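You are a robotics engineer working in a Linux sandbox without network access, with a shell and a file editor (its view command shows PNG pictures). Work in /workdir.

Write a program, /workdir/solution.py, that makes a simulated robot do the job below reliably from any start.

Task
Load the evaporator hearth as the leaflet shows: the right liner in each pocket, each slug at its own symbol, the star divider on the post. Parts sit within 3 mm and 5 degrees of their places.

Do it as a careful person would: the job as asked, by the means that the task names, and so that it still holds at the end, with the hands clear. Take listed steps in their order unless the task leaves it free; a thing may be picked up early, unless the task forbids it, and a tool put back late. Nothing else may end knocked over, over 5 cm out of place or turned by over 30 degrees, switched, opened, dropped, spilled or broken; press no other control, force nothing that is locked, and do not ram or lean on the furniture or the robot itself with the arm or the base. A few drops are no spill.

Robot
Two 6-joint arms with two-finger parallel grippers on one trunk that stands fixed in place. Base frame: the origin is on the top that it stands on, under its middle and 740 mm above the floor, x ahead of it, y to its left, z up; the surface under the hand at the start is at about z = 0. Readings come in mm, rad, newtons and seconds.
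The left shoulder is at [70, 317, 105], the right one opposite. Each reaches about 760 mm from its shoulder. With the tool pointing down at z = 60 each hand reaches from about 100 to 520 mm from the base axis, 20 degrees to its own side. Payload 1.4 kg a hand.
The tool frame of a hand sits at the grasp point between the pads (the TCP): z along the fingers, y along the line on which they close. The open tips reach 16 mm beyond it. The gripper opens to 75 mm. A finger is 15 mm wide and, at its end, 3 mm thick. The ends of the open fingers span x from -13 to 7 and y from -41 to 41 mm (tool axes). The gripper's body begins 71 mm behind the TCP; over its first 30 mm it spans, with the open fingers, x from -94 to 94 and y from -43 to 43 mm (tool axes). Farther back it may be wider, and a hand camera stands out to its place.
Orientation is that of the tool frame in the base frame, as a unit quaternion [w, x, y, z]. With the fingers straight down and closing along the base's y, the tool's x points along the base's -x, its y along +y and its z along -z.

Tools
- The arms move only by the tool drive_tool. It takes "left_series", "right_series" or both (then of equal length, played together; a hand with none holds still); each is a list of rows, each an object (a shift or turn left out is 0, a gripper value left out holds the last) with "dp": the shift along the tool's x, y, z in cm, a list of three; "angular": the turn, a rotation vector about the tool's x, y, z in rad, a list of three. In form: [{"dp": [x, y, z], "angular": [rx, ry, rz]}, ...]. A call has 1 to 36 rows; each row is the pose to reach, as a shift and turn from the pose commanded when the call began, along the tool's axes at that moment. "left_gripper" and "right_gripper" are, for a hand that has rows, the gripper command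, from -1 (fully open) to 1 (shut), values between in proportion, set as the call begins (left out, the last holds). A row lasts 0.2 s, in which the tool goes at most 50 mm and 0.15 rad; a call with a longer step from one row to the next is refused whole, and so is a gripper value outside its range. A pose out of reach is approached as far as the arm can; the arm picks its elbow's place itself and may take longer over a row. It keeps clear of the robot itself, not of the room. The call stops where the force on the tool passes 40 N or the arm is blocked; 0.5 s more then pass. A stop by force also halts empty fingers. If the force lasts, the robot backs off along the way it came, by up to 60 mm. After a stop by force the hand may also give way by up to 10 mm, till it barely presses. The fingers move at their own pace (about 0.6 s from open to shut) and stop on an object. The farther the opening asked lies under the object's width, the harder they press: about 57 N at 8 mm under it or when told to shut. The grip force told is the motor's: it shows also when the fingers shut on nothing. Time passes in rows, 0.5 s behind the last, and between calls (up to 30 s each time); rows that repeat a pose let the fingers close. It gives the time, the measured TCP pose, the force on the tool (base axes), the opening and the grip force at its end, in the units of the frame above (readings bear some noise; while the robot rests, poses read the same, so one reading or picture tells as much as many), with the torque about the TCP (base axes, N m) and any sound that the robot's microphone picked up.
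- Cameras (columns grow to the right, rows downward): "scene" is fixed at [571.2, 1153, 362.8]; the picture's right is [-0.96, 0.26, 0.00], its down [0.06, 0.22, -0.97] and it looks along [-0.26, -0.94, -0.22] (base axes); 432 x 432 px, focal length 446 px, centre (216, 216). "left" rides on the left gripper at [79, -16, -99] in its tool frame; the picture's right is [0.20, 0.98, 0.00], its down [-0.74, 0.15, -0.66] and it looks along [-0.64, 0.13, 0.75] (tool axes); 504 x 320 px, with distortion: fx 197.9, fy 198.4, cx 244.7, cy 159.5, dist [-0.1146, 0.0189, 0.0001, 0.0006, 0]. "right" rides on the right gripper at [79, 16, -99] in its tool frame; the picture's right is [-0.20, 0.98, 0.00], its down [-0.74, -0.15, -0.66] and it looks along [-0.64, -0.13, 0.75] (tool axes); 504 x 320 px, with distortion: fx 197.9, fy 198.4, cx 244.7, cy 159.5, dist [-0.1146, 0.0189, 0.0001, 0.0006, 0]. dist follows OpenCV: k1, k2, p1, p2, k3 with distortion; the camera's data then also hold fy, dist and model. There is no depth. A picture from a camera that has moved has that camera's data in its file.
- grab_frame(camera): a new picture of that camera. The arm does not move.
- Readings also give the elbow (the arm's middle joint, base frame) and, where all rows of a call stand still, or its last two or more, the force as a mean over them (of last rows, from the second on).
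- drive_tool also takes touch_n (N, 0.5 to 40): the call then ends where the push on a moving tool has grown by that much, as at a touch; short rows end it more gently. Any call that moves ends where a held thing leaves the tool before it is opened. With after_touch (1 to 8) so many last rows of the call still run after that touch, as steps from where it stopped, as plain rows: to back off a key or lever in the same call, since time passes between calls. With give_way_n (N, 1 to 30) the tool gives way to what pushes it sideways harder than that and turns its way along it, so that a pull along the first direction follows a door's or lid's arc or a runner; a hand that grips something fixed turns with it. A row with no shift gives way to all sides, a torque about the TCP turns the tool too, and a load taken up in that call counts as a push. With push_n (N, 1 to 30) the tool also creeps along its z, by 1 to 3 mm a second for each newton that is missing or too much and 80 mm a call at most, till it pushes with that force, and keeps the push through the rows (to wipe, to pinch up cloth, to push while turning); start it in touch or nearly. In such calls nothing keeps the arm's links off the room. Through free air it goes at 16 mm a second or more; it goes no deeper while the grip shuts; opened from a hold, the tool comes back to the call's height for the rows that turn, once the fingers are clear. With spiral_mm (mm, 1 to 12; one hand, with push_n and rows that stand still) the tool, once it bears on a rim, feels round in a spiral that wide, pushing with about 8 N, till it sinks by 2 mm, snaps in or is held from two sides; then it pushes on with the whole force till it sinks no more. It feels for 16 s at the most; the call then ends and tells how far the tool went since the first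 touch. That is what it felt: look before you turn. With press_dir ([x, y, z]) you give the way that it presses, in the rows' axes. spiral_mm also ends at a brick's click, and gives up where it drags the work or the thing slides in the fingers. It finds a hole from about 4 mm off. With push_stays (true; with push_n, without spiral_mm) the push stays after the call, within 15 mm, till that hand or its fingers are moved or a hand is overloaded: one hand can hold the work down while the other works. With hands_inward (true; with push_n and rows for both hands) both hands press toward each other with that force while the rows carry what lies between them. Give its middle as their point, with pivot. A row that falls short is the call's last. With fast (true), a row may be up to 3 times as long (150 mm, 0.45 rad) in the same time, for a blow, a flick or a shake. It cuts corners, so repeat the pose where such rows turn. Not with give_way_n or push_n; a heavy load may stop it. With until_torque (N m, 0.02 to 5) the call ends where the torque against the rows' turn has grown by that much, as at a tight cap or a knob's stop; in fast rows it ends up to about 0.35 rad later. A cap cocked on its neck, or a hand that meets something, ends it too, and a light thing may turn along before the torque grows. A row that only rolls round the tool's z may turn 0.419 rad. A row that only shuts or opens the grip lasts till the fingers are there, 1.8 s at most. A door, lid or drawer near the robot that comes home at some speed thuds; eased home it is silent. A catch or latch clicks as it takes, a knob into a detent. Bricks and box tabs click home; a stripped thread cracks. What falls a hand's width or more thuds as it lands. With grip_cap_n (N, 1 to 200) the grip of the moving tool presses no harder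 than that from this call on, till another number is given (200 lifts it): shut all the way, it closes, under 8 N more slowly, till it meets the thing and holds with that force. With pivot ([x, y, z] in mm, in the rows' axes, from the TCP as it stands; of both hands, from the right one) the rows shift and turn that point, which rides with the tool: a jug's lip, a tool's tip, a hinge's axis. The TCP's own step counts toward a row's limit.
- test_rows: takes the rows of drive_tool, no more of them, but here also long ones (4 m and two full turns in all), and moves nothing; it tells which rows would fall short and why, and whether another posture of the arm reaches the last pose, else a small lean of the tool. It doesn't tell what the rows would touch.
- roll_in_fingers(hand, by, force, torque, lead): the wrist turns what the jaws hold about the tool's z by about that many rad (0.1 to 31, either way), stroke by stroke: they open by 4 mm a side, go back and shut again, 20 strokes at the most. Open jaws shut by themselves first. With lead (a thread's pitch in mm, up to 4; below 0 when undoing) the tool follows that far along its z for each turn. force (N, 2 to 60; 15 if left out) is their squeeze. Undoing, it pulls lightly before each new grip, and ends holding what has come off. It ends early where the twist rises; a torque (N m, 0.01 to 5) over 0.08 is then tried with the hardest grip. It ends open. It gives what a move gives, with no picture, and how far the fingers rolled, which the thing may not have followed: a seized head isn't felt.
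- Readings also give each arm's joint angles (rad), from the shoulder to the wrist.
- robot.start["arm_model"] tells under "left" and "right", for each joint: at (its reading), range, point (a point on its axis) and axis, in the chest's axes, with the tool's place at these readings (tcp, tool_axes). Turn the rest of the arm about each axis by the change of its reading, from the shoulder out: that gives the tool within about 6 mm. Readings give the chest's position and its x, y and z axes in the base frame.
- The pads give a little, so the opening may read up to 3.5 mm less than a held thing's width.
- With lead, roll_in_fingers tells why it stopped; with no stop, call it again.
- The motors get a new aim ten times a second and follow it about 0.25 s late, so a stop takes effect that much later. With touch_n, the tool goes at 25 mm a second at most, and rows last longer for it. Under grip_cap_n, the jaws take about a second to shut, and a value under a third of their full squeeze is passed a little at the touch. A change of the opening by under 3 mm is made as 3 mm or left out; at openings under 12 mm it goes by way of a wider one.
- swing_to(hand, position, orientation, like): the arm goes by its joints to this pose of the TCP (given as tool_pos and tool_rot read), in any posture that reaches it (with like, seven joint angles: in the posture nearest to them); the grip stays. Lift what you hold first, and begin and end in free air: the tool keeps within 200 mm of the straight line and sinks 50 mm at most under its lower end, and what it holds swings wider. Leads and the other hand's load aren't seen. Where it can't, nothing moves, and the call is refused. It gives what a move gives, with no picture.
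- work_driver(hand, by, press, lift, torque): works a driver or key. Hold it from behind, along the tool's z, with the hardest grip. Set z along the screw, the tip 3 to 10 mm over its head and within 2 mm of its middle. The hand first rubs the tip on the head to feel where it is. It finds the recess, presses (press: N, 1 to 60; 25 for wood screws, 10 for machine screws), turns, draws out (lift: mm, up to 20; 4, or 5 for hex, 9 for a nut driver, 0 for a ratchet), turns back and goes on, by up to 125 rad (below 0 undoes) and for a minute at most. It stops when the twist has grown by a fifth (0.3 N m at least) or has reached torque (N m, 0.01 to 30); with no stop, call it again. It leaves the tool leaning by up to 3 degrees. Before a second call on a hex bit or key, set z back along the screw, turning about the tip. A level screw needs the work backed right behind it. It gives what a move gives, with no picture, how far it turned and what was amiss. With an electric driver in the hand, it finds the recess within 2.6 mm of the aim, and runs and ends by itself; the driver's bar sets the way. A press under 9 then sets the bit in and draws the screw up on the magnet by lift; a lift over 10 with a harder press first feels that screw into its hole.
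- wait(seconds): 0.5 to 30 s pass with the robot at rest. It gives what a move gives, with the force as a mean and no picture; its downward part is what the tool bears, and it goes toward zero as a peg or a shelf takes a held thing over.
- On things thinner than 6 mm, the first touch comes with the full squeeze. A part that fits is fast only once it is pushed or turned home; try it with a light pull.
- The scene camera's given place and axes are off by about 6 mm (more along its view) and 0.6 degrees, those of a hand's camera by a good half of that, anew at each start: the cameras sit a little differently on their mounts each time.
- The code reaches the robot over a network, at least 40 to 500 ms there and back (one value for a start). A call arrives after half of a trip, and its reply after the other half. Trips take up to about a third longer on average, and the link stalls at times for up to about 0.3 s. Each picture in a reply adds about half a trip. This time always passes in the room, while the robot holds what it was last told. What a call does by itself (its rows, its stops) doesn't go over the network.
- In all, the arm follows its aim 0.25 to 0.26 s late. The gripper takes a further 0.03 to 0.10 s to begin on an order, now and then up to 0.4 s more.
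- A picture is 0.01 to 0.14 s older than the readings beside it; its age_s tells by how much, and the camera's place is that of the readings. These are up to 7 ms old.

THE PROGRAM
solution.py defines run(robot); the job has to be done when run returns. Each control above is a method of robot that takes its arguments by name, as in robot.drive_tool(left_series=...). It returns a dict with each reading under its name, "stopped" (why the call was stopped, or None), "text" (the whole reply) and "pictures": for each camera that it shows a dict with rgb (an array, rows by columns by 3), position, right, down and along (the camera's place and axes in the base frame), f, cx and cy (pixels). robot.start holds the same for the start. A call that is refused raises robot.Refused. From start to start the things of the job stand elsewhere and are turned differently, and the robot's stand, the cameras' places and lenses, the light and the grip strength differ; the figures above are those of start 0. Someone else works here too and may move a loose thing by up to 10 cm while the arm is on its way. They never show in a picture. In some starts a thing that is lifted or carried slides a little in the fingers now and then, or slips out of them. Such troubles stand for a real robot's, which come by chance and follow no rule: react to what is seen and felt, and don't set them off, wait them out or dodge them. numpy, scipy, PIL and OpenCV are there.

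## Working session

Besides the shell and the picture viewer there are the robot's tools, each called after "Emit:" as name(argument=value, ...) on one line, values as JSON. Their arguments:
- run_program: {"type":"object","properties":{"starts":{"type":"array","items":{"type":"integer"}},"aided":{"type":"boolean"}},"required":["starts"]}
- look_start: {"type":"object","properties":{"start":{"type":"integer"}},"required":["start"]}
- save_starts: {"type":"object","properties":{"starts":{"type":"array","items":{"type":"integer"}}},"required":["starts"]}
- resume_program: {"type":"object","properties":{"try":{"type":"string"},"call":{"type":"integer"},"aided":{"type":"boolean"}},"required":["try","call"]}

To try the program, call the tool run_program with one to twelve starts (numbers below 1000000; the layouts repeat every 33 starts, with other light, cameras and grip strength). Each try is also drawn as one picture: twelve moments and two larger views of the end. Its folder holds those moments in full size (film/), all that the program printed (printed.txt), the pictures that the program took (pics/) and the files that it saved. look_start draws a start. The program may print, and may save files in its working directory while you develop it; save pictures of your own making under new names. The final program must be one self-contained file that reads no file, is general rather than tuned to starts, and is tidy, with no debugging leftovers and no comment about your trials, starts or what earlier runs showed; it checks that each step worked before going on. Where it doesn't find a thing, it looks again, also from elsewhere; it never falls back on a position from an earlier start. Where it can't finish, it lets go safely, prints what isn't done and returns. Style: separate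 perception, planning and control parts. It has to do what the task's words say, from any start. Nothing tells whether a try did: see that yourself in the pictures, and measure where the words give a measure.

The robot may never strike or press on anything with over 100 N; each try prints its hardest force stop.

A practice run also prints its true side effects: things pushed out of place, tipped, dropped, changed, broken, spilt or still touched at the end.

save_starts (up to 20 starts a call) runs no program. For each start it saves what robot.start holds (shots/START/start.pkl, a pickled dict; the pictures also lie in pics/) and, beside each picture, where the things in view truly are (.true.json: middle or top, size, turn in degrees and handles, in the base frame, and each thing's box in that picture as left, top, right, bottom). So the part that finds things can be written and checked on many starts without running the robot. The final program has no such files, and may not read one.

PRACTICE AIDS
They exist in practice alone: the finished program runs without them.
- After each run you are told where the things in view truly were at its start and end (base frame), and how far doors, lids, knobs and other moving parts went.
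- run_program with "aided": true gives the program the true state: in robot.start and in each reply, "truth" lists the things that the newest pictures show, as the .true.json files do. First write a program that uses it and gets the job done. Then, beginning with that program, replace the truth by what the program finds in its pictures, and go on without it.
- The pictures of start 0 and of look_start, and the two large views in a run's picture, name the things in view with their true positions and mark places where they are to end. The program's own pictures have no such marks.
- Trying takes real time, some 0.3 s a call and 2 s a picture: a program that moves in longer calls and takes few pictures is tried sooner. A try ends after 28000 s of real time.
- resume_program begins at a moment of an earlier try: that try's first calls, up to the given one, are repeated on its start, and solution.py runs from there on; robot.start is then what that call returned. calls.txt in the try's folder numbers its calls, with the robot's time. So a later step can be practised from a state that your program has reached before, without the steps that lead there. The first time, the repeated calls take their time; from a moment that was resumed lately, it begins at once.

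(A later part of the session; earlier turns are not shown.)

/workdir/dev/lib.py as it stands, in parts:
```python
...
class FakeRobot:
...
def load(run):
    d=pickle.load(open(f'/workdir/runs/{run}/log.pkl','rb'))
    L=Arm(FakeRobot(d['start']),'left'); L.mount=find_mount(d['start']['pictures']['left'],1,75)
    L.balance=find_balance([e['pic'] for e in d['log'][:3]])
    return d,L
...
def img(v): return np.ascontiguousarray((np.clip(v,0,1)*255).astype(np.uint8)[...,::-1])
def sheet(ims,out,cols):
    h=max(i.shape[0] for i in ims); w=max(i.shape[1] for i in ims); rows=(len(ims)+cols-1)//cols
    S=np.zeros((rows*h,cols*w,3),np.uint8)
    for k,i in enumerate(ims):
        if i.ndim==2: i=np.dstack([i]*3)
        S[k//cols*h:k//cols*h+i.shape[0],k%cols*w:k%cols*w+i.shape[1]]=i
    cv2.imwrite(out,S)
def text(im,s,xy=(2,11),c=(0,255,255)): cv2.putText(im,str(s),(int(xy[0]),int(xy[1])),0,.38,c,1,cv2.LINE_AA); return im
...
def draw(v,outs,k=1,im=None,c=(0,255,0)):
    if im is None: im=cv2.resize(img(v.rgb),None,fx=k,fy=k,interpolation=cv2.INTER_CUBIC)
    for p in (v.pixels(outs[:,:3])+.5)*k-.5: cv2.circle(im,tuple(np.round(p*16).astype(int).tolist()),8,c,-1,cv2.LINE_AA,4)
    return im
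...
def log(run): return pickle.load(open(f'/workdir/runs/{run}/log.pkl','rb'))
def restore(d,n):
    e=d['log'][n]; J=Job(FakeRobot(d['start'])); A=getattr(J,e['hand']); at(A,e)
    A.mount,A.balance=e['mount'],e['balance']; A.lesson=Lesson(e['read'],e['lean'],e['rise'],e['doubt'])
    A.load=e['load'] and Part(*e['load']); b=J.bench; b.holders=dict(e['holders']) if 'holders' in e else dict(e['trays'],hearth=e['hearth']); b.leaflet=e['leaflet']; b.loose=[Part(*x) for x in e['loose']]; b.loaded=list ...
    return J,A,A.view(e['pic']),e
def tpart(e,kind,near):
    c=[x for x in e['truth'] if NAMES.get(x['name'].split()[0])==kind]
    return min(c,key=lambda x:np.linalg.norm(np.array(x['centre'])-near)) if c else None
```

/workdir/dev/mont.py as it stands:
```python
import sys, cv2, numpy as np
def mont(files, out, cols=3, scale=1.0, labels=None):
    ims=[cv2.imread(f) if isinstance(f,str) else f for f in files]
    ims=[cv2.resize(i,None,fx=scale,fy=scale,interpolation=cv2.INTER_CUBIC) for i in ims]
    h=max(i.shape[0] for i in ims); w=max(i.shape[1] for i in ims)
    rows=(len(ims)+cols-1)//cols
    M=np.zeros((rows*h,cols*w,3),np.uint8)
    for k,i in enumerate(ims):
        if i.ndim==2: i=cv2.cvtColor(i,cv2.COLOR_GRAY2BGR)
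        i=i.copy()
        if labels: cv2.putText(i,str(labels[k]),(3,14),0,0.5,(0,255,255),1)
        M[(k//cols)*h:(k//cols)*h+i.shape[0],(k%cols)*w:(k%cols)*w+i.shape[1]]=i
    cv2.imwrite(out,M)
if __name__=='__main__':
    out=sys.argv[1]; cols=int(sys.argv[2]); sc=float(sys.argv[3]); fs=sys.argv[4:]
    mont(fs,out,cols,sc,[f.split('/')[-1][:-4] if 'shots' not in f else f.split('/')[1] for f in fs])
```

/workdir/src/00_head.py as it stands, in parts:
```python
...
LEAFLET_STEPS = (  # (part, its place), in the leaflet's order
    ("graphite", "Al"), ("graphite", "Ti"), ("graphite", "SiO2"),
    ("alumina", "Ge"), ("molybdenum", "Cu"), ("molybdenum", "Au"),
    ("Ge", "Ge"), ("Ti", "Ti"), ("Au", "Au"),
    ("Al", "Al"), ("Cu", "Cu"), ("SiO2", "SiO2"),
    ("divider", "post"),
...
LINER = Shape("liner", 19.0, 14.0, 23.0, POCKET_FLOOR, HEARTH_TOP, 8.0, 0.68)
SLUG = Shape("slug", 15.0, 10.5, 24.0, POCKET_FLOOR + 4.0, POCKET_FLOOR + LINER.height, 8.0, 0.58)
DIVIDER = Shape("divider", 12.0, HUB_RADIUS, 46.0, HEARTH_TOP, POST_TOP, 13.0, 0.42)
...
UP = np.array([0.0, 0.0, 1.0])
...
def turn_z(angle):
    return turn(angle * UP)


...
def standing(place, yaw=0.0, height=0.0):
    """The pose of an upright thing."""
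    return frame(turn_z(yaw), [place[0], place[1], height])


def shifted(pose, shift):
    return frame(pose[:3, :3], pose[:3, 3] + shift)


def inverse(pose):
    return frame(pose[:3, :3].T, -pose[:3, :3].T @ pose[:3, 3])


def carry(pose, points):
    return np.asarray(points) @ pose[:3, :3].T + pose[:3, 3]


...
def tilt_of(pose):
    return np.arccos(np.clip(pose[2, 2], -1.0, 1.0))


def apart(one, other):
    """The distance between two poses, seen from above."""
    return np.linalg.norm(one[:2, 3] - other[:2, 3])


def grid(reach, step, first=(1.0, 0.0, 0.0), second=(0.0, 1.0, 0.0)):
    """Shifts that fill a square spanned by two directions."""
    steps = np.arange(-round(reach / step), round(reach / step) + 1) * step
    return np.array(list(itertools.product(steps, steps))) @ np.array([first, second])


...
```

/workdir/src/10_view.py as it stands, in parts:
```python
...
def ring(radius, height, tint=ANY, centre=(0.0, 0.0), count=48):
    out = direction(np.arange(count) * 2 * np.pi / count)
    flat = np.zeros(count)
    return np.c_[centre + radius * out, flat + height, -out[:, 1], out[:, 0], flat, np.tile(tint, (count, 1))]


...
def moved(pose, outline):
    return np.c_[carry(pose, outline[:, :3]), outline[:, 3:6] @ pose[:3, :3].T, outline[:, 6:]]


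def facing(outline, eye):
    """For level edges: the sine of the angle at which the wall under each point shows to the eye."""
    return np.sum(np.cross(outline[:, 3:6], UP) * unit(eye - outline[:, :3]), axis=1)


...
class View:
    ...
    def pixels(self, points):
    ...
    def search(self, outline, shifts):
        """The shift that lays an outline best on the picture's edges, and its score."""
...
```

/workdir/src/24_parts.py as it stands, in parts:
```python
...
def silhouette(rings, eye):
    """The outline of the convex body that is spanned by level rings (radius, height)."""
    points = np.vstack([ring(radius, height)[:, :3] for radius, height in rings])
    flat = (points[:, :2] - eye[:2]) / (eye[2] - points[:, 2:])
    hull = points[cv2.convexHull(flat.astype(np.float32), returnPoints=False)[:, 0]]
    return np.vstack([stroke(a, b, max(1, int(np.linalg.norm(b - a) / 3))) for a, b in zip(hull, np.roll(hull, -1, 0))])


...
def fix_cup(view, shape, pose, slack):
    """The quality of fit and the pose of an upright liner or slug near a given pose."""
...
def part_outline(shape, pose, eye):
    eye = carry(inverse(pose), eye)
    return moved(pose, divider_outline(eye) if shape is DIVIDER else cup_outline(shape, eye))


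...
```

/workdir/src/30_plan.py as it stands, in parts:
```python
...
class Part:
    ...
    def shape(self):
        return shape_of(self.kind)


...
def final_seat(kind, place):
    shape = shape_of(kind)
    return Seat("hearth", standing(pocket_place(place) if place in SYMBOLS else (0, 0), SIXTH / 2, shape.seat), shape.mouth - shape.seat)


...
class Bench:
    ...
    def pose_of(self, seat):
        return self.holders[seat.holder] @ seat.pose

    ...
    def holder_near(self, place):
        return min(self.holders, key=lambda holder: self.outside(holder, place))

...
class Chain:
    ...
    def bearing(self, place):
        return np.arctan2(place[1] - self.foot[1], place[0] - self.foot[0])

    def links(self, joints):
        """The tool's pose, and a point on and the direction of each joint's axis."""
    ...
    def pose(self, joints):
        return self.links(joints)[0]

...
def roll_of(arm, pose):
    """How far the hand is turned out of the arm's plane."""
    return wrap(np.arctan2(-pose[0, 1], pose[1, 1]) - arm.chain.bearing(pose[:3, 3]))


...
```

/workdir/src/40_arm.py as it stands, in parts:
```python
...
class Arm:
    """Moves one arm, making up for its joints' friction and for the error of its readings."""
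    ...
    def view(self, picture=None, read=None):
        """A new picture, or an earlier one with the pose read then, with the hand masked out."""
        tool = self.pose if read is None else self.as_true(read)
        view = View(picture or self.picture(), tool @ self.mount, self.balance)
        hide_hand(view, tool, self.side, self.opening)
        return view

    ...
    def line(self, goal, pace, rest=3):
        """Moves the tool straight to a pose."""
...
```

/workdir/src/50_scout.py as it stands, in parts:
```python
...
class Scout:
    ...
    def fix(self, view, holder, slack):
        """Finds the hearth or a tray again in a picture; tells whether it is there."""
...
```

View /workdir/view/a.png

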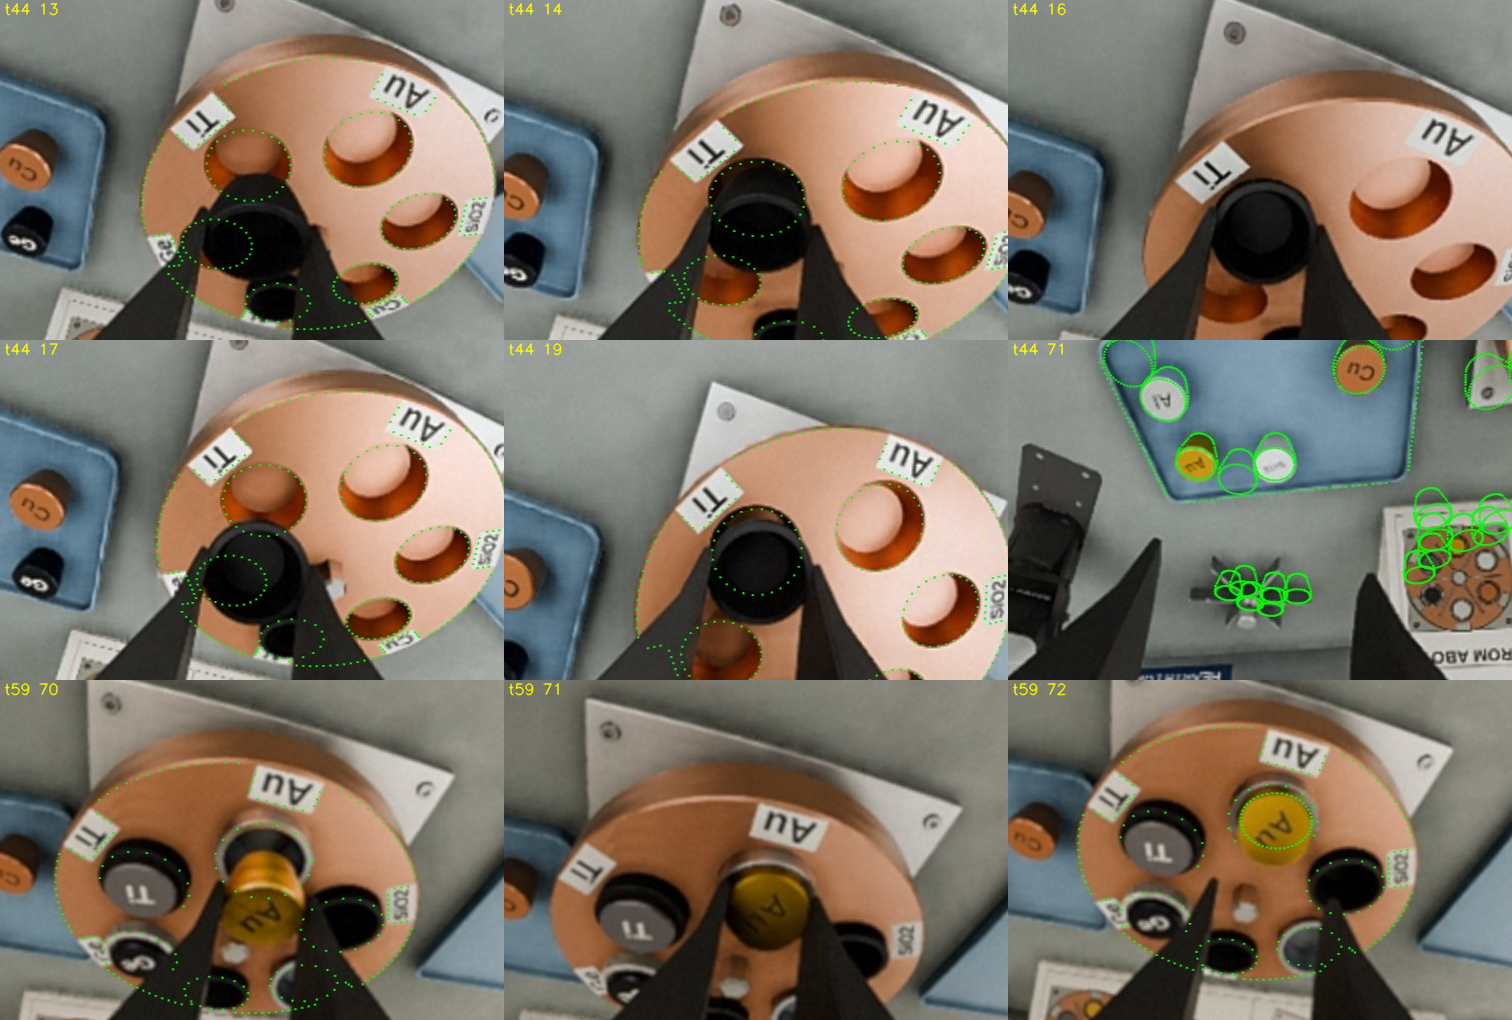

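```bash
cd /workdir && cat > /tmp/t.py <<'EOF'
exec(open('/workdir/dev/lib.py').read())
for run,a,b in (('016_start44',14,20),('016_start59',69,71)):
    M=log(run)['moves']
    for m in M:
        if a<=m['n']<=b:
            D=np.degrees
            print(m['n'],int(m['pace']),m['rest'],'want',D(m['want']-m['start']).round(1),'lead',D(m['aim']-m['got']).round(2),'err',D(m['got']-m['want']).round(1))
EOF
python3 /tmp/t.py | sed -E 's/ +/ /g'
```

```text
14 6 3 want [ 0.9 1.7 3.7 -4.8 0.3 0.5] lead [ 0.19 0.7 0.55 -0.52 0.46 0.16] err [-0.1 0.2 0.3 -0.1 0.1 0.3]
15 6 1 want [ 0.2 -0.2 -1.2 1. -0.1 0. ] lead [ 0.38 -1.18 -0.93 0.57 -0.32 0.27] err [-0.2 -0.5 0.4 -0.3 -0.1 -0.1]
15 6 1 want [ 0.1 0.6 -0.4 0.3 0. 0. ] lead [ 0.34 0.47 -0.6 0.23 -0.32 0.16] err [ 0. 0.2 -0.3 0.3 0. 0.1]
16 3 3 want [ 0. 0.3 3.9 -4.5 0. -0.1] lead [ 0.11 0.7 1.75 -2.78 0.36 -0.57] err [ 0.3 0. -1.2 2.3 0.1 0.1]
17 6 3 want [ 0.1 -0.8 -8.1 9.1 0.1 -0. ] lead [ 0.13 -1.14 -0.65 0.3 0.52 -0.38] err [ 0.3 -0. -0.3 0.3 -0.1 -0.1]
17 32 3 want [-0.4 -0.2 1.2 -2.1 0.1 0.1] lead [ 0.01 0.72 0.71 -0.49 0.54 0.47] err [ 0.3 0.2 0.1 -0.2 0.1 0.1]
18 6 3 want [ -1.8 22.3 -16.8 17.1 -2.3 -1.5] lead [-0.35 1.25 -1.21 0.99 -0.74 -0.43] err [ 0. -0.4 0.4 -0.3 0.1 -0.1]
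19 6 1 want [-0.6 0. 1.1 -0.5 -1. -0.7] lead [-0.28 0.96 0.56 -0.31 -0.66 -0.66] err [-0.1 0.3 0.3 -0.3 -0.1 0.2]
19 6 1 want [ 0.2 -0.2 -0.5 0.4 0.2 -0.1] lead [ 0.22 -1.08 -0.7 0.64 0.61 -0.39] err [ 0.1 0.2 -0.5 0.4 -0. -0.3]
19 6 1 want [-0.2 -0.2 0.6 -0.5 -0.1 0.1] lead [-0.2 -1.29 0.78 -0.56 -0.49 0.45] err [-0.1 0.2 -0.2 0.2 -0.2 0.1]
20 3 3 want [ 0.1 0.4 3.1 -3.8 0.2 0.2] lead [ 0.12 1.05 0.82 -1.27 0.6 0.36] err [ 0.1 -0.1 -0.3 1. 0. 0.2]
69 6 3 want [-0.2 1.1 3.8 -4.7 0.1 -0. ] lead [-0.58 0.5 0.08 -0.1 -0.49 -0.5 ] err [ 0.3 0.7 0.1 -0.2 -0.1 0.1]
70 6 1 want [-0.3 -4.8 3.9 -4.1 -0.2 -0.3] lead [-0.61 -1.77 0.62 -0.97 -0.5 -0.82] err [ 0. 0.1 -0.5 0.9 0. 0.3]
70 6 1 want [-0.1 -0.1 0.5 -0.9 -0.2 -0.3] lead [-0.71 -1.43 0.44 -0.69 -0.67 -0.69] err [ 0.1 -0.3 0.2 -0.3 0.2 -0.1]
71 3 3 want [-0.1 1. 2.9 -3.3 -0.1 0.5] lead [-0.35 0.81 0.69 -2.21 -0.3 0.47] err [-0.3 -0.3 -0.1 1.2 -0.2 -0.1]
```

```bash
cd /workdir && cat > dev/h.py <<'EOF'
# dev/h.py RUN a b : believed vs true pose of the held part, relative to its seat (radial, tangential, up)
exec(open('/workdir/dev/lib.py').read())
def true_hearth(d):
    h=d['log'][-1].get('holders',d['log'][-1])['hearth']
    c=[standing((368,198),np.radians(135)),standing((297.2,127.1),np.radians(135)),standing((220,300),np.pi),standing((269,245),np.pi)]
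    return min(c,key=lambda x:apart(x,h))
def held(d,n):
    e=d['log'][n]
    if not e['load']: return None
    nx=d['log'][min(n+1,len(d['log'])-1)]; e2=dict(e)
    if 'locate_seat' in e['tag']: e2.update({k:nx[k] for k in ('lean','rise','holders')}); e2['load']=nx['load'] or e['load']
    J,A,v,_=restore(dict(start=d['start'],log=[e2]),0); kind=A.load.kind; sh=A.load.shape
    step=[s for s in LEAFLET_STEPS if s not in e['loaded']][0]; seat=final_seat(*step)
    T=carry(true_hearth(d)@seat.pose,sh.height/2*UP); S=carry(J.bench.pose_of(seat),sh.height/2*UP)
    b=carry(A.pose@A.load.pose,sh.height/2*UP); t=tpart(e,kind,b)
    if t is None: return None
    R=turn_z(-A.chain.bearing(S))
    return kind,R@(b-S),R@(np.array(t['centre'])-T),t['foot_top_z'][1]-t['foot_top_z'][0]-sh.height,np.degrees(tilt_of(A.pose@A.load.pose))
if __name__=='__main__':
    d=log(sys.argv[1])
    for n in range(int(sys.argv[2]),int(sys.argv[3])+1):
        r=held(d,n)
        if r: print(n,r[0],'bel',r[1].round(1),'true',r[2].round(1),'extra height',r[3],'bel tilt',r[4].round(0))
EOF
python3 dev/h.py 016_start44 13 20;python3 dev/h.py 016_start59 68 71; python3 dev/h.py 016_start52 14 20
```

```text
Traceback (most recent call last):
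  File "/workdir/dev/h.py", line 22, in <module>
    r=held(d,n)
  File "/workdir/dev/h.py", line 12, in held
    J,A,v,_=restore(dict(start=d['start'],log=[e2]),0); kind=A.load.kind; sh=A.load.shape
            ~~~~~~~^^^^^^^^^^^^^^^^^^^^^^^^^^^^^^^^^^^
  File "<string>", line 67, in restore
  File "<string>", line 23, in at
AttributeError: 'Handler' object has no attribute 'reply'
Traceback (most recent call last):
  File "/workdir/dev/h.py", line 22, in <module>
    r=held(d,n)
  File "/workdir/dev/h.py", line 12, in held
    J,A,v,_=restore(dict(start=d['start'],log=[e2]),0); kind=A.load.kind; sh=A.load.shape
            ~~~~~~~^^^^^^^^^^^^^^^^^^^^^^^^^^^^^^^^^^^
  File "<string>", line 67, in restore
  File "<string>", line 23, in at
AttributeError: 'Handler' object has no attribute 'reply'
Traceback (most recent call last):
  File "/workdir/dev/h.py", line 22, in <module>
    r=held(d,n)
  File "/workdir/dev/h.py", line 12, in held
    J,A,v,_=restore(dict(start=d['start'],log=[e2]),0); kind=A.load.kind; sh=A.load.shape
            ~~~~~~~^^^^^^^^^^^^^^^^^^^^^^^^^^^^^^^^^^^
  File "<string>", line 67, in restore
  File "<string>", line 23, in at
AttributeError: 'Handler' object has no attribute 'reply'
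```

```bash
cd /workdir && sed -i "s/A=getattr(J,e\['hand'\]);/A=getattr(J,e['hand']).arm;/" dev/lib.py; python3 dev/h.py 016_start44 13 20;python3 dev/h.py 016_start59 68 71; python3 dev/h.py 016_start52 14 20
```

```text
13 graphite bel [-3.8  3.8 42.4] true [-3.1  4.5 41.5] extra height 0.0 bel tilt 1.0
14 graphite bel [-1.4  1.3 13.1] true [ 0.4  2.4 12.5] extra height 0.0 bel tilt 0.0
15 graphite bel [-0.  -0.2 19.1] true [ 1.9  1.  17.5] extra height 0.0 bel tilt 0.0
16 graphite bel [-4.7 -1.2  6.1] true [ 0.5 -0.4  7.5] extra height 18.0 bel tilt 1.0
17 graphite bel [ 3.  -2.5 42.8] true [ 5.4 -1.  41.5] extra height 19.0 bel tilt 23.0
18 graphite bel [ 3.2 -0.1 22.3] true [ 4.7  1.1 20.5] extra height 4.0 bel tilt 1.0
19 graphite bel [-0.2  0.1 18.6] true [ 1.9  1.  16.5] extra height 3.0 bel tilt 0.0
20 graphite bel [-3.5 -0.9  4.5] true [-0.2  0.3  3.5] extra height 8.0 bel tilt 1.0
68 Au bel [-2.6 -0.5 44.6] true [-0.4 -0.1 43. ] extra height 0.0 bel tilt 0.0
69 Au bel [-1.  -0.5 21.8] true [ 2.3 -0.7 19. ] extra height 1.0 bel tilt 5.0
70 Au bel [ 0.5  0.6 23.7] true [ 4.   0.3 21. ] extra height 3.0 bel tilt 1.0
71 Au bel [-5.2  0.5  9.1] true [0.4 0.4 7. ] extra height 13.0 bel tilt 1.0
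15 graphite bel [-7.4 14.2 47.9] true [-8.4 12.8 47.5] extra height 2.0 bel tilt 2.0
16 graphite bel [ 0.5  1.1 20.3] true [ 0.9  0.4 20.5] extra height 2.0 bel tilt 1.0
17 graphite bel [ 3.7  1.3 14.9] true [ 4.4 -0.3 14.5] extra height 2.0 bel tilt 3.0
18 graphite bel [ 1.9 -4.9 42.4] true [ 2.7 -4.3 42.5] extra height 2.0 bel tilt 1.0
19 graphite bel [ 0.6  0.1 18.6] true [ 0.9  0.4 19.5] extra height 2.0 bel tilt 0.0
20 graphite bel [-0.3  0.2  0. ] true [-0.   0.   1.5] extra height 2.0 bel tilt 1.0
```

```bash
cd /workdir && cat > /tmp/t.py <<'EOF'
exec(open('/workdir/dev/lib.py').read())
D=np.degrees
R=[]
for ri,run in enumerate(['016_start44','016_start59','016_start52','016_start58','013_start3','013_start55']):
    M=[m for m in log(run)['moves'] if m['hand']=='left' and m['aim'] is not None and m['aim0'] is not None]
    for k,m in enumerate(M):
        for j in range(6):
            w=D(m['want']-m['start'])[j]; g=D(m['got']-m['start'])[j]
            R.append([ri,j,m['pace'],m['rest'],w,g,D(m['aim']-m['got'])[j],D(m['aim0']-m['start'])[j],D(m['got'][j]),2*m['rising'][j]-1,k])
R=np.array(R); pickle.dump(R,open('/tmp/R.pkl','wb'))
for j in range(5):
    print('joint',j)
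    for s in (1,-1):
        o=[]
        for name,f in (('fast',lambda r:(r[:,2]>20)&(r[:,3]==3)),('slow3',lambda r:(r[:,2]==6)&(r[:,3]==3)&(abs(r[:,4])>1)),('slow1',lambda r:(r[:,2]==6)&(r[:,3]==1)&(abs(r[:,4])>1)),('creep',lambda r:(r[:,2]<6)&(abs(r[:,4])>1)),('small same',lambda r:(r[:,2]==6)&(abs(r[:,4])<1)&(abs(r[:,5])>.05)&(r[:,7]*s>0)),('small rev',lambda r:(r[:,2]==6)&(abs(r[:,4])<1)&(abs(r[:,5])>.05)&(r[:,7]*s<0))):
            r=R[(R[:,1]==j)&(R[:,9]==s)]; r=r[f(r)]
            if len(r)>5:
                res=np.concatenate([r[r[:,0]==i,6]-r[r[:,0]==i,6].mean() for i in set(r[:,0])])
                o.append(f'{name} {np.median(r[:,6]):.2f}±{r[:,6].std():.2f}({res.std():.2f})')
        print('  ',s,' '.join(o))
ims=[]
for j in (1,2,3):
  for ri in (0,1):
    im=np.full((300,600,3),255,np.uint8); r=R[(R[:,1]==j)&(R[:,0]==ri)&(abs(R[:,5])>.05)&(R[:,3]>0)]
    lo,hi=np.percentile(r[:,8],[3,97]); cv2.line(im,(0,150),(600,150),(200,200,200))
    for q in r: cv2.circle(im,(int((q[8]-lo)/(hi-lo)*600),int(150-q[6]*70)),2,(0,0,255) if abs(q[4])<1 else (255,0,0) if q[3]==3 else (0,160,0),-1)
    ims.append(text(im,f'j{j} run{ri} {lo:.0f}..{hi:.0f}',c=(0,0,0)))
sheet(ims,'view/a.png',2)
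EOF
python3 /tmp/t.py
```

```text
joint 0
   1 fast 0.23±0.22(0.21) slow3 0.44±0.11(0.08) small same 0.30±0.13(0.12) small rev 0.12±0.16(0.13)
   -1 fast -0.28±0.22(0.21) slow3 -0.41±0.14(0.13) small same -0.33±0.15(0.14) small rev -0.17±0.17(0.16)
joint 1
   1 fast 0.72±0.41(0.40) slow3 0.85±0.30(0.26) slow1 0.83±0.26(0.23) small same 0.89±0.31(0.28) small rev 0.85±0.32(0.30)
   -1 fast -0.90±0.57(0.56) slow3 -1.31±0.37(0.30) slow1 -1.59±0.44(0.38) small same -1.46±0.42(0.35) small rev -1.16±0.34(0.33)
joint 2
   1 fast 0.53±0.54(0.53) slow3 0.53±0.27(0.26) slow1 0.54±0.31(0.29) creep 0.61±0.44(0.40) small same 0.58±0.30(0.30) small rev 0.50±0.37(0.35)
   -1 fast -0.99±0.39(0.34) slow3 -0.80±0.24(0.22) slow1 -0.56±0.62(0.60) small same -0.85±0.46(0.41) small rev -0.78±0.33(0.31)
joint 3
   1 fast 0.54±0.32(0.31) slow3 0.41±0.21(0.19) small same 0.44±0.27(0.23) small rev 0.35±0.26(0.23)
   -1 fast -0.50±0.37(0.36) slow3 -0.46±0.24(0.23) slow1 -0.51±0.24(0.23) creep -0.65±0.48(0.45) small same -0.50±0.31(0.30) small rev -0.47±0.18(0.16)
joint 4
   1 fast 0.38±0.28(0.26) small same 0.47±0.13(0.12) small rev 0.38±0.14(0.14)
   -1 fast -0.38±0.24(0.23) small same -0.46±0.15(0.13) small rev -0.39±0.14(0.13)
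```

View /workdir/view/a.png

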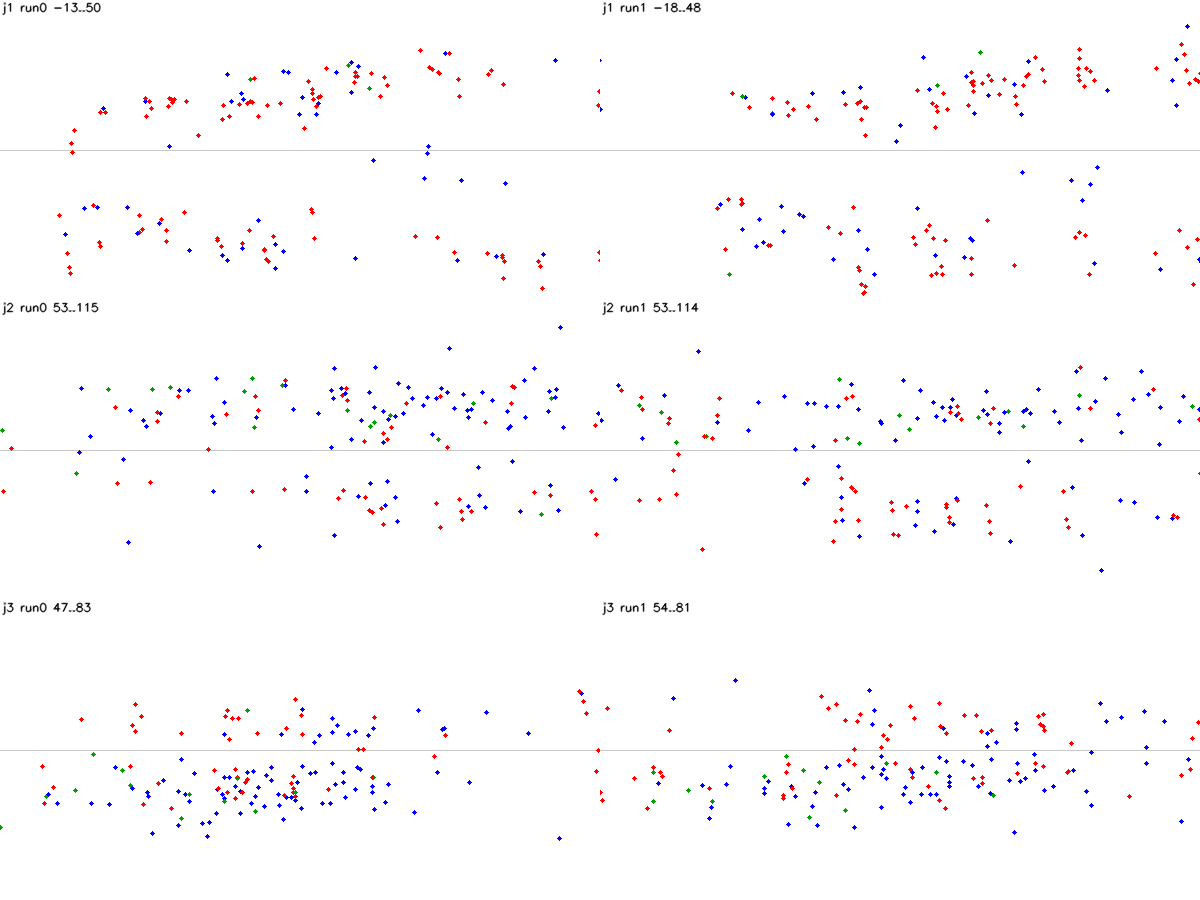

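```bash
cd /workdir && cat > /tmp/t.py <<'EOF'
exec(open('/workdir/dev/lib.py').read())
D=np.degrees
R=[]
for ri,run in enumerate(['016_start44','016_start59','016_start52','016_start58','013_start3','013_start55']):
    d=log(run); A=Arm(FakeRobot(d['start']),'left')
    M=[m for m in d['moves'] if m['hand']=='left' and m['aim'] is not None and m['aim0'] is not None]
    for k,m in enumerate(M):
        if m['pace']!=6: continue
        pose,pts,_=A.chain.links(m['got']); reach=np.linalg.norm(pts[3,:2]-A.chain.foot)
        for j in range(6):
            w=D(m['want']-m['start'])[j]; g=D(m['got']-m['start'])[j]
            R.append([ri,j,m['pace'],m['rest'],w,g,D(m['aim']-m['got'])[j],D(m['aim0']-m['start'])[j],reach/100-3,2*m['rising'][j]-1,D(m['aim']-m['start'])[j],M[k-1]['pace']])
R=np.array(R)
def rfit(X,y):
    w=np.ones(len(y))
    for _ in range(10):
        c=np.linalg.lstsq(X*w[:,None],y*w,rcond=None)[0]; r=y-X@c; s=1.48*np.median(abs(r)); w=1/np.sqrt(1+(r/2/s)**2)
    return c,s
for j in range(6):
    for s in (1,-1):
        r=R[(R[:,1]==j)&(R[:,9]==s)&(abs(R[:,5])>.05)]
        c,sd=rfit(np.c_[np.ones(len(r)),r[:,8]],r[:,6]); res=r[:,6]-c[0]-c[1]*r[:,8]; prev=r[:,7]-c[0]-c[1]*r[:,8]
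        o=f'j{j} {s:2d} n{len(r)} c{c} sd{sd:.2f} runs{np.array([np.median(res[r[:,0]==i]) for i in range(6)])}'
        for lo,hi in ((0,.4),(.4,1),(1,9)):
            k=(r[:,7]*s>0)&(abs(r[:,4])>lo)&(abs(r[:,4])<hi)&(r[:,11]==6)
            if k.sum()>12: c2,s2=rfit(np.c_[np.ones(k.sum()),prev[k]],res[k]); o+=f' |{hi}: {c2} {s2:.2f}'
        print(o)
ims=[]
for j in (0,1,2,3,4,5):
    im=np.full((400,400,3),255,np.uint8); r=R[(R[:,1]==j)&(abs(R[:,8])<1)]
    for k in range(0,400,40): cv2.line(im,(0,k),(400,k),(220,220,220)); cv2.line(im,(k,0),(k,400),(220,220,220))
    for q in r: cv2.circle(im,(int(200+q[10]*80),int(200-q[5]*80)),1,(0,0,255) if q[7]*q[9]<0 else (255,0,0),-1)
    ims.append(text(im,f'j{j} moved vs aim-start',c=(0,0,0)))
sheet(ims,'view/a.png',3)
EOF
python3 /tmp/t.py | sed -E 's/ +/ /g'
```

```text
j0 1 n277 c[0.2 0.05] sd0.16 runs[-0.02 0.06 0.03 -0.13 0. 0.04] |0.4: [0.03 0.41] 0.09 |1: [0.14 0.45] 0.16
j0 -1 n273 c[-0.3 0.05] sd0.17 runs[ 0.05 0. -0.01 -0.02 -0.06 0. ] |0.4: [-0.03 0.43] 0.11 |1: [-0.11 0.36] 0.17
j1 1 n323 c[0.76 0.23] sd0.21 runs[-0.03 -0.01 0.02 -0.07 0.07 0.04] |0.4: [-0.05 0.65] 0.13 |1: [0.14 0.08] 0.15 |9: [0.09 0.28] 0.22
j1 -1 n280 c[-1.14 -0.29] sd0.26 runs[-0.05 -0.08 -0. 0.04 0.08 0.07] |0.4: [-0. 0.69] 0.15 |1: [-0.15 0.23] 0.25
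j2 1 n374 c[ 0.54 -0.07] sd0.24 runs[ 0.07 0.02 0.03 0.04 -0.05 -0.11] |0.4: [-0.05 0.67] 0.20 |1: [0.01 0.67] 0.29 |9: [0.02 0.07] 0.23
j2 -1 n233 c[-0.83 0.11] sd0.28 runs[ 0.09 -0.05 0.01 0.05 0.04 -0.23] |0.4: [0.07 0.68] 0.18 |1: [-0.41 0.23] 0.33
j3 1 n218 c[ 0.42 -0.07] sd0.19 runs[-0.01 -0.01 0.06 -0.11 -0.09 0.12] |0.4: [-0. 0.28] 0.16
j3 -1 n396 c[-0.51 0.05] sd0.23 runs[-0.05 0.09 0.03 -0.03 -0.03 0. ] |0.4: [0.04 0.68] 0.21 |1: [-0.08 0.78] 0.19 |9: [-0.04 -0. ] 0.23
j4 1 n237 c[ 0.43 -0.01] sd0.14 runs[ 0.05 0.05 0.02 -0.06 -0.03 0. ] |0.4: [0.06 0.26] 0.08
j4 -1 n257 c[-0.43 0.02] sd0.15 runs[-0.06 -0.01 -0.06 0.05 -0.04 0.13] |0.4: [0.01 0.59] 0.10
j5 1 n261 c[0.38 0.06] sd0.16 runs[ 0.02 -0.06 -0.05 -0.14 0.17 0.03] |0.4: [-0.03 0.78] 0.12
j5 -1 n275 c[-0.44 0.02] sd0.14 runs[ 0.08 0.08 -0. 0.01 -0.05 -0.08] |0.4: [0.03 0.48] 0.10
```

View /workdir/view/a.png

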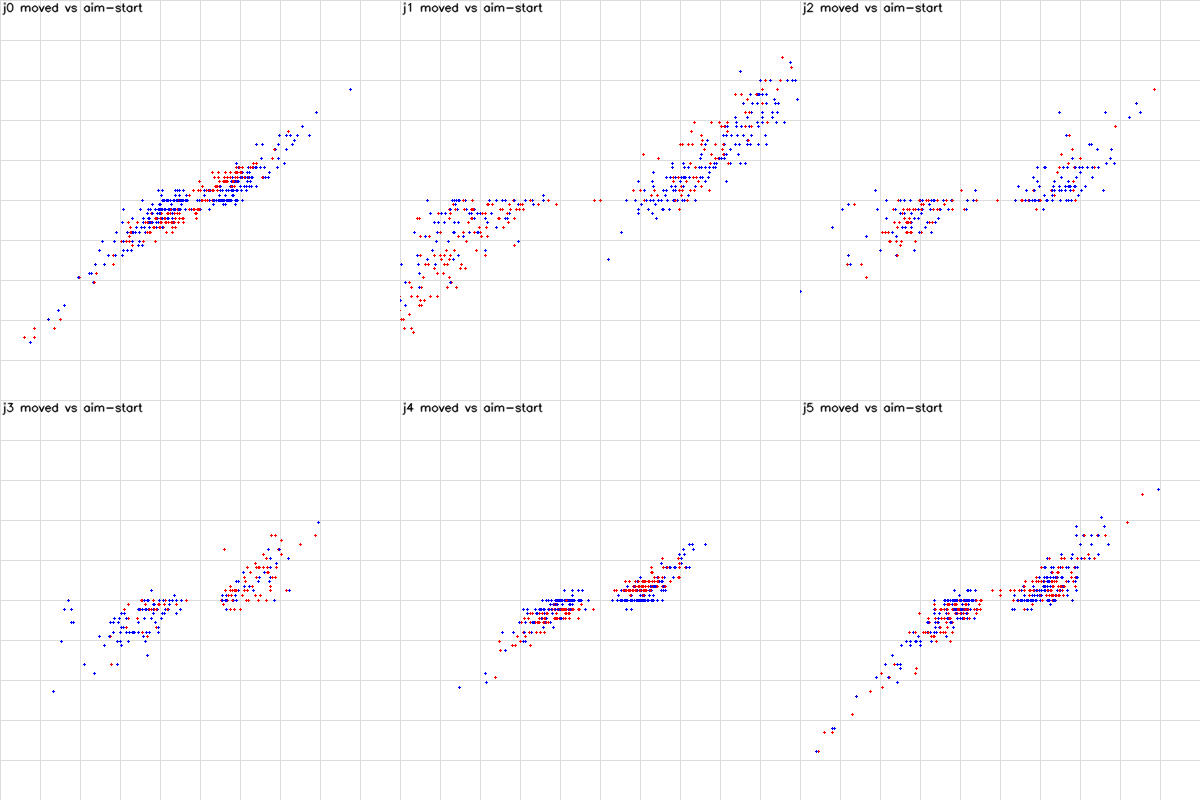

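```bash
cd /workdir && cat > dev/bias.py <<'EOF'
__name__='x'; exec(open('/workdir/dev/h.py').read())
for run in sorted(sum((glob.glob(f'/workdir/runs/{a}*') for a in sys.argv[1:]),[])):
    run=run.split('/')[-1]; d=log(run); E={}
    for n,e in enumerate(d['log']):
        if 'locate_seat' in e['tag'] and e['hand']=='left' and e['truth']:
            r=held(d,n)
            if r and r[1][2]<33 and np.linalg.norm(r[1][:2])<20: E.setdefault(len(e['loaded']),[]).append(r[2]-r[1])
    E={k:np.mean(v,0) for k,v in E.items()}
    print(run[4:],*(nm+' '+' '.join('%+.1f'%E[k][a]+(' ;' if k in (5,11) else '') for k in sorted(E)) for a,nm in ((0,'rad'),(2,'\n      up'))),'tan %.1f±%.1f'%(np.mean([v[1] for v in E.values()]),np.std([v[1] for v in E.values()])))
EOF
python3 dev/bias.py 013 016
```

```text
start3 rad  
      up  tan nan±nan
start52 rad  
      up  tan nan±nan
start55 rad  
      up  tan nan±nan
start58 rad  
      up  tan nan±nan
start44 rad +0.2 +1.8 -0.0 -0.4 -0.8 +1.3 ; -2.4 +1.6 +2.3 -0.0 +0.2 +0.6 ; +0.7 
      up -0.8 -1.5 +0.1 -0.8 -0.4 -0.9 ; +3.2 -0.9 -0.8 -0.7 -0.5 -0.5 ; -2.1 tan 0.2±0.6
start52 rad +0.4 +0.4 +1.3 -0.3 +0.3 +1.9 ; +1.2 +0.7 +0.7 -0.8 +1.8 +2.0 ; 
      up -1.6 +0.6 -1.1 -0.4 -0.6 -0.1 ; -3.7 -0.8 -1.8 -0.5 -2.1 -0.4 ; tan -0.1±0.8
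start58 rad +0.1 -1.3 +0.5 -0.3 +0.1 +1.6 ; +1.2 +1.9 +3.8 +0.6 +1.0 +1.3 ; +1.1 
      up -0.8 +1.4 -0.2 -0.0 -0.4 -0.7 ; -1.5 -1.5 -3.5 -0.5 -1.2 -0.4 ; -2.1 tan 0.1±0.4
start59 rad +0.7 +1.2 +1.6 +0.1 +0.1 +0.9 ; +1.3 +2.5 +3.4 +1.1 +0.1 +1.0 ; +1.1 
      up -1.9 +0.2 -1.0 -0.3 -1.8 -0.5 ; -0.7 -0.9 -2.8 -0.6 +0.3 -0.6 ; -2.2 tan -0.0±0.4
numpy/_core/fromnumeric.py:3860: RuntimeWarning: Mean of empty slice.
  return _methods._mean(a, axis=axis, dtype=dtype,
numpy/_core/_methods.py:144: RuntimeWarning: invalid value encountered in scalar divide
  ret = ret.dtype.type(ret / rcount)
numpy/_core/_methods.py:222: RuntimeWarning: Degrees of freedom <= 0 for slice
  ret = _var(a, axis=axis, dtype=dtype, out=out, ddof=ddof,
numpy/_core/_methods.py:180: RuntimeWarning: invalid value encountered in divide
  arrmean = um.true_divide(arrmean, div, out=arrmean,
numpy/_core/_methods.py:214: RuntimeWarning: invalid value encountered in scalar divide
  ret = ret.dtype.type(ret / rcount)
```

```bash
cd /workdir && cat > /tmp/t.py <<'EOF'
exec(open('/workdir/dev/lib.py').read())
ims=[]
for run,ns in (('016_start59',(67,69,5)),('016_start58',(66,68)),('016_start52',(59,83,91)),('016_start44',(94,14))):
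    d=log(run)
    for n in ns:
        J,A,v,e=restore(d,n); ld=A.load or Part(*d['log'][n+1]['load']); pose=A.pose@ld.pose
        c=v.pixels(carry(pose,12*UP)).astype(int); k=4
        raw=cv2.resize(img(v.rgb**.7),None,fx=k,fy=k,interpolation=cv2.INTER_CUBIC)
        im=draw(v,part_outline(ld.shape,pose,v.eye),k,raw.copy())
        ims.append(text(im[(c[1]-38)*k:(c[1]+38)*k,(c[0]-38)*k:(c[0]+38)*k].copy(),f'{run[-2:]} {n}'))
sheet(ims,'view/a.png',5)
EOF
python3 /tmp/t.py
```

```text
(no output)
```

View /workdir/view/a.png

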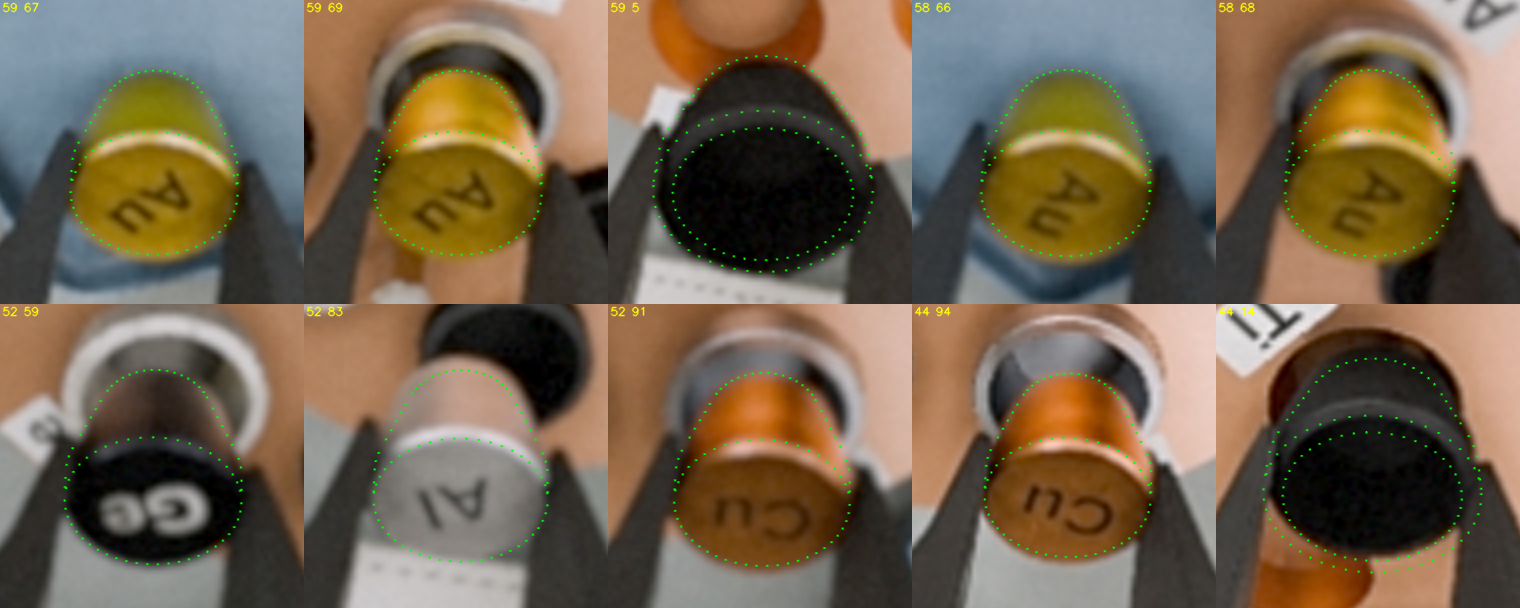

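```bash
cd /workdir && python3 dev/h.py 016_start52 83 86; python3 dev/h.py 016_start59 20 23; cat > /tmp/t.py <<'EOF'
exec(open('/workdir/dev/lib.py').read())
from scipy.optimize import minimize
S={LINER:[],SLUG:[]}
for run in ('016_start59','016_start58','016_start52','016_start44'):
    d=log(run)
    for n,e in enumerate(d['log'][:-1]):
        nx=d['log'][n+1]
        if e['tag']=='pick/locate' and nx['tag']=='pick/locate':
            e2=dict(e); e2.update({k:nx[k] for k in ('lean','rise','holders','loose')})
            J,A,v,_=restore(dict(start=d['start'],log=[e2]),0)
            p=min(J.bench.loose,key=lambda p:apart(p.pose,A.pose))
            if p.shape is not DIVIDER and A.pose[2,3]<60: S[p.shape].append((v,p.pose,p.kind))
def outline(sh,x,eye):
    if sh is SLUG:
        rf,hc,r,h2,rt=x; rings=[(rf,0),(r,hc),(r,h2),(rt,24)]; arcs=[ring(r,h2,count=32),ring(rt,24)]
        return np.vstack([silhouette(rings,eye)]+[a[facing(a,eye)>0] for a in arcs])
    rf,hc,r,h2,rt=x; top=ring(r,h2)
    return np.vstack([silhouette([(rf,0),(r,hc),(r,h2)],eye),top[facing(top,eye)>0],ring(rt,23)])
G=grid(2,.5)
for sh,x0 in ((SLUG,[10.5,17,15,22.3,13.5]),(LINER,[14,16,19,23,15.6])):
    def f(x): return -np.mean([v.search(moved(p,outline(sh,x,carry(inverse(p),v.eye))),G)[1] for v,p,k in S[sh]])
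    r=minimize(f,x0,method='Nelder-Mead',options=dict(maxfev=150,initial_simplex=np.vstack([x0,x0+np.diag([.6,2,.4,.6,.5])])))
    print(sh.name,len(S[sh]),f(x0),r.fun,r.x)
EOF
python3 /tmp/t.py
```

```text
83 Al bel [ -4.6 -10.2  42.3] true [ -3.9 -11.   42. ] extra height 0.0 bel tilt 6.0
84 Al bel [-0.2  0.5 22.5] true [-1. -0. 22.] extra height 3.0 bel tilt 1.0
85 Al bel [-0.5 -1.1  7.8] true [-1. -1.  8.] extra height 4.0 bel tilt 0.0
21 graphite bel [-2.3  7.9 47.2] true [-0.7  7.  46.5] extra height 0.0 bel tilt 2.0
22 graphite bel [ 1.4  0.9 18.3] true [ 2.7 -0.2 17.5] extra height 0.0 bel tilt 0.0
23 graphite bel [-1.7 -1.  18.6] true [-0.  -1.5 17.5] extra height 1.0 bel tilt 0.0
slug 24 -0.6797899264508427 -0.7517785764786495 [10.83 15.7  14.58 22.67 15.24]
liner 24 -0.645765597083466 -0.6867148351439766 [15.1  13.9  18.45 21.01 16.3 ]
```

```bash
cd /workdir && cat > dev/hb.py <<'EOF'
__name__='x'; exec(open('/workdir/dev/h.py').read())
def cases(runs):
    C=[]
    for run in runs:
        d=log(run); L=d['log']
        for n,e in enumerate(L[:-2]):
            if e['tag']=='pick/locate' and L[n+1]['load'] and e['hand']=='left' and L[n+1]['load'][0]!='divider':
                J,A,v,_=restore(d,n); p=min(J.bench.loose,key=lambda p:apart(p.pose,A.pose))
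                J.left.fix(v,J.bench.holder_near(p.pose[:3,3]),6.0); later=[]; m=n+1
                while m<len(L)-1 and 'locate_seat' in L[m]['tag']:
                    e2=dict(L[m]); e2.update({k:L[m+1][k] for k in ('lean','rise','holders')})
                    J2,A2,v2,_=restore(dict(start=d['start'],log=[e2]),0)
                    seat=final_seat(*[s for s in LEAFLET_STEPS if s not in e2['loaded']][0]); sh=p.shape
                    S=carry(J2.bench.pose_of(seat),sh.height/2*UP); t=tpart(e2,p.kind,carry(A2.pose@A2.load.pose,12*UP))
                    if t: later.append((v2,A2.pose,np.array(t['centre'])-carry(true_hearth(d)@seat.pose,sh.height/2*UP)+S,turn_z(-A2.chain.bearing(S)-roll_of(A2,A2.pose)),m))
                    m+=1
                if later: C.append((run,n,p,v,A.pose,later))
    return C
def evaluate(C,name='',show=False):
    E={LINER:[],SLUG:[]}
    for run,n,p,v,tool,later in C:
        held=inverse(tool)@fix_cup(v,p.shape,p.pose,3.0)[1]; es=[]; sl=[]
        for v2,tool2,T,R,m in later:
            pose=fix_held(v2,p.shape,tool2,tool2@held)
            if pose is None: print('none',run,m); continue
            sl.append(round((pose-tool2@held)[2,3],1))
            held=inverse(tool2)@pose; es.append(R@(T-carry(pose,p.shape.height/2*UP)))
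        E[p.shape].append(np.mean(es[1:] or es,0))
        if show and (np.abs(sl).max()>0 or abs(E[p.shape][-1][0]-.5)>1.6): print(run[-5:],n,p.kind,np.array(sl),E[p.shape][-1].round(1))
    print(name,*(f'{sh.name} {np.mean(e,0)} ± {np.std(e,0)}' for sh,e in E.items() if e))
EOF
cat > /tmp/t.py <<'EOF'
exec(open('/workdir/dev/hb.py').read())
C=cases(('016_start59','016_start58','016_start52','016_start44'))
evaluate(C,'now')
def fix_held(view,shape,tool,pose):
    o=part_outline(shape,pose,view.eye)
    _,s0=view.search(o,np.outer([-1,0,1],UP)); sh,s=view.search(o,np.outer(np.arange(-9,0.1,.25),UP))
    return shifted(pose,sh) if s>s0+.04 else pose
evaluate(C,'slide only',True)
def mk(rings,arcs,lr,lb):
    def cup_outline(shape,eye):
        if shape is LINER:
            top=ring(*lr[-1]); return np.vstack([silhouette(lr,eye),top[facing(top,eye)>0],ring(lb,23)])
        return np.vstack([silhouette(rings,eye)]+[a[facing(a,eye)>0] for a in (ring(*q,count=32) for q in arcs)])
    return cup_outline
for rings,arcs,lr,lb in (([(10.5,0),(15,17),(15,22.5),(13.5,24)],[(15,22.5),(13.5,24)],[(14,0),(18.7,16),(18.7,23)],15.8),([(10.8,0),(14.8,16),(14.8,23),(13.8,24)],[(14.8,23)],[(14.5,0),(18.6,15),(18.6,23)],15.8),([(10.8,0),(14.8,16),(14.8,23),(13.8,24)],[],[(14.5,0),(18.6,15),(18.6,22.5)],16),([(10.8,0),(14.8,16),(14.8,24)],[(14.8,22.3),(14.8,24)],[(14.8,0),(18.5,15),(18.5,22)],16)):
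    cup_outline=mk(rings,arcs,lr,lb); evaluate(C,'v')
EOF
python3 /tmp/t.py
```

```text
now liner [ 0.47  0.15 -0.56] ± [0.82 0.42 0.7 ] slug [ 1.12 -0.03 -0.96] ± [1.27 0.7  1.3 ]
art59 20 graphite [-3.2  0.   0.   0. ] [ 1.7 -0.5 -1.2]
art59 60 Ti [0. 0.] [ 2.5  0.2 -0.9]
art59 67 Au [0. 0. 0.] [ 2.7  0.1 -0.7]
art58 11 graphite [0. 0. 0. 0.] [-1.4  0.3  1.4]
art58 66 Au [0. 0. 0.] [ 3.1  0.  -1.5]
art52 6 graphite [ 0. -5.  0.] [ 0.8 -0.   0.4]
art52 82 Al [-2.2  0. ] [-1.5 -0.5  1.2]
art44 12 graphite [ 0. -4.  0.] [ 2.   0.9 -1.1]
art44 55 Ge [0. 0. 0.] [-2.4  0.3  3.2]
art44 74 Au [0. 0. 0.] [ 2.3  0.4 -0.8]
slide only liner [ 0.52  0.15 -0.44] ± [0.84 0.42 0.64] slug [ 0.99 -0.03 -0.53] ± [1.21 0.7  1.03]
v liner [ 0.84  0.09 -0.53] ± [0.99 0.43 0.67] slug [ 0.08 -0.03 -0.62] ± [1.17 0.71 0.97]
v liner [ 0.54  0.08 -0.56] ± [0.99 0.39 0.69] slug [ 0.52  0.02 -0.62] ± [1.06 0.64 0.97]
v liner [ 0.4  -0.05 -0.51] ± [0.85 0.39 0.64] slug [ 0.12  0.22 -0.32] ± [1.26 0.76 1.45]
v liner [ 0.22 -0.07 -0.63] ± [0.88 0.37 1.01] slug [ 0.58 -0.07 -0.62] ± [1.1  0.46 0.97]
```

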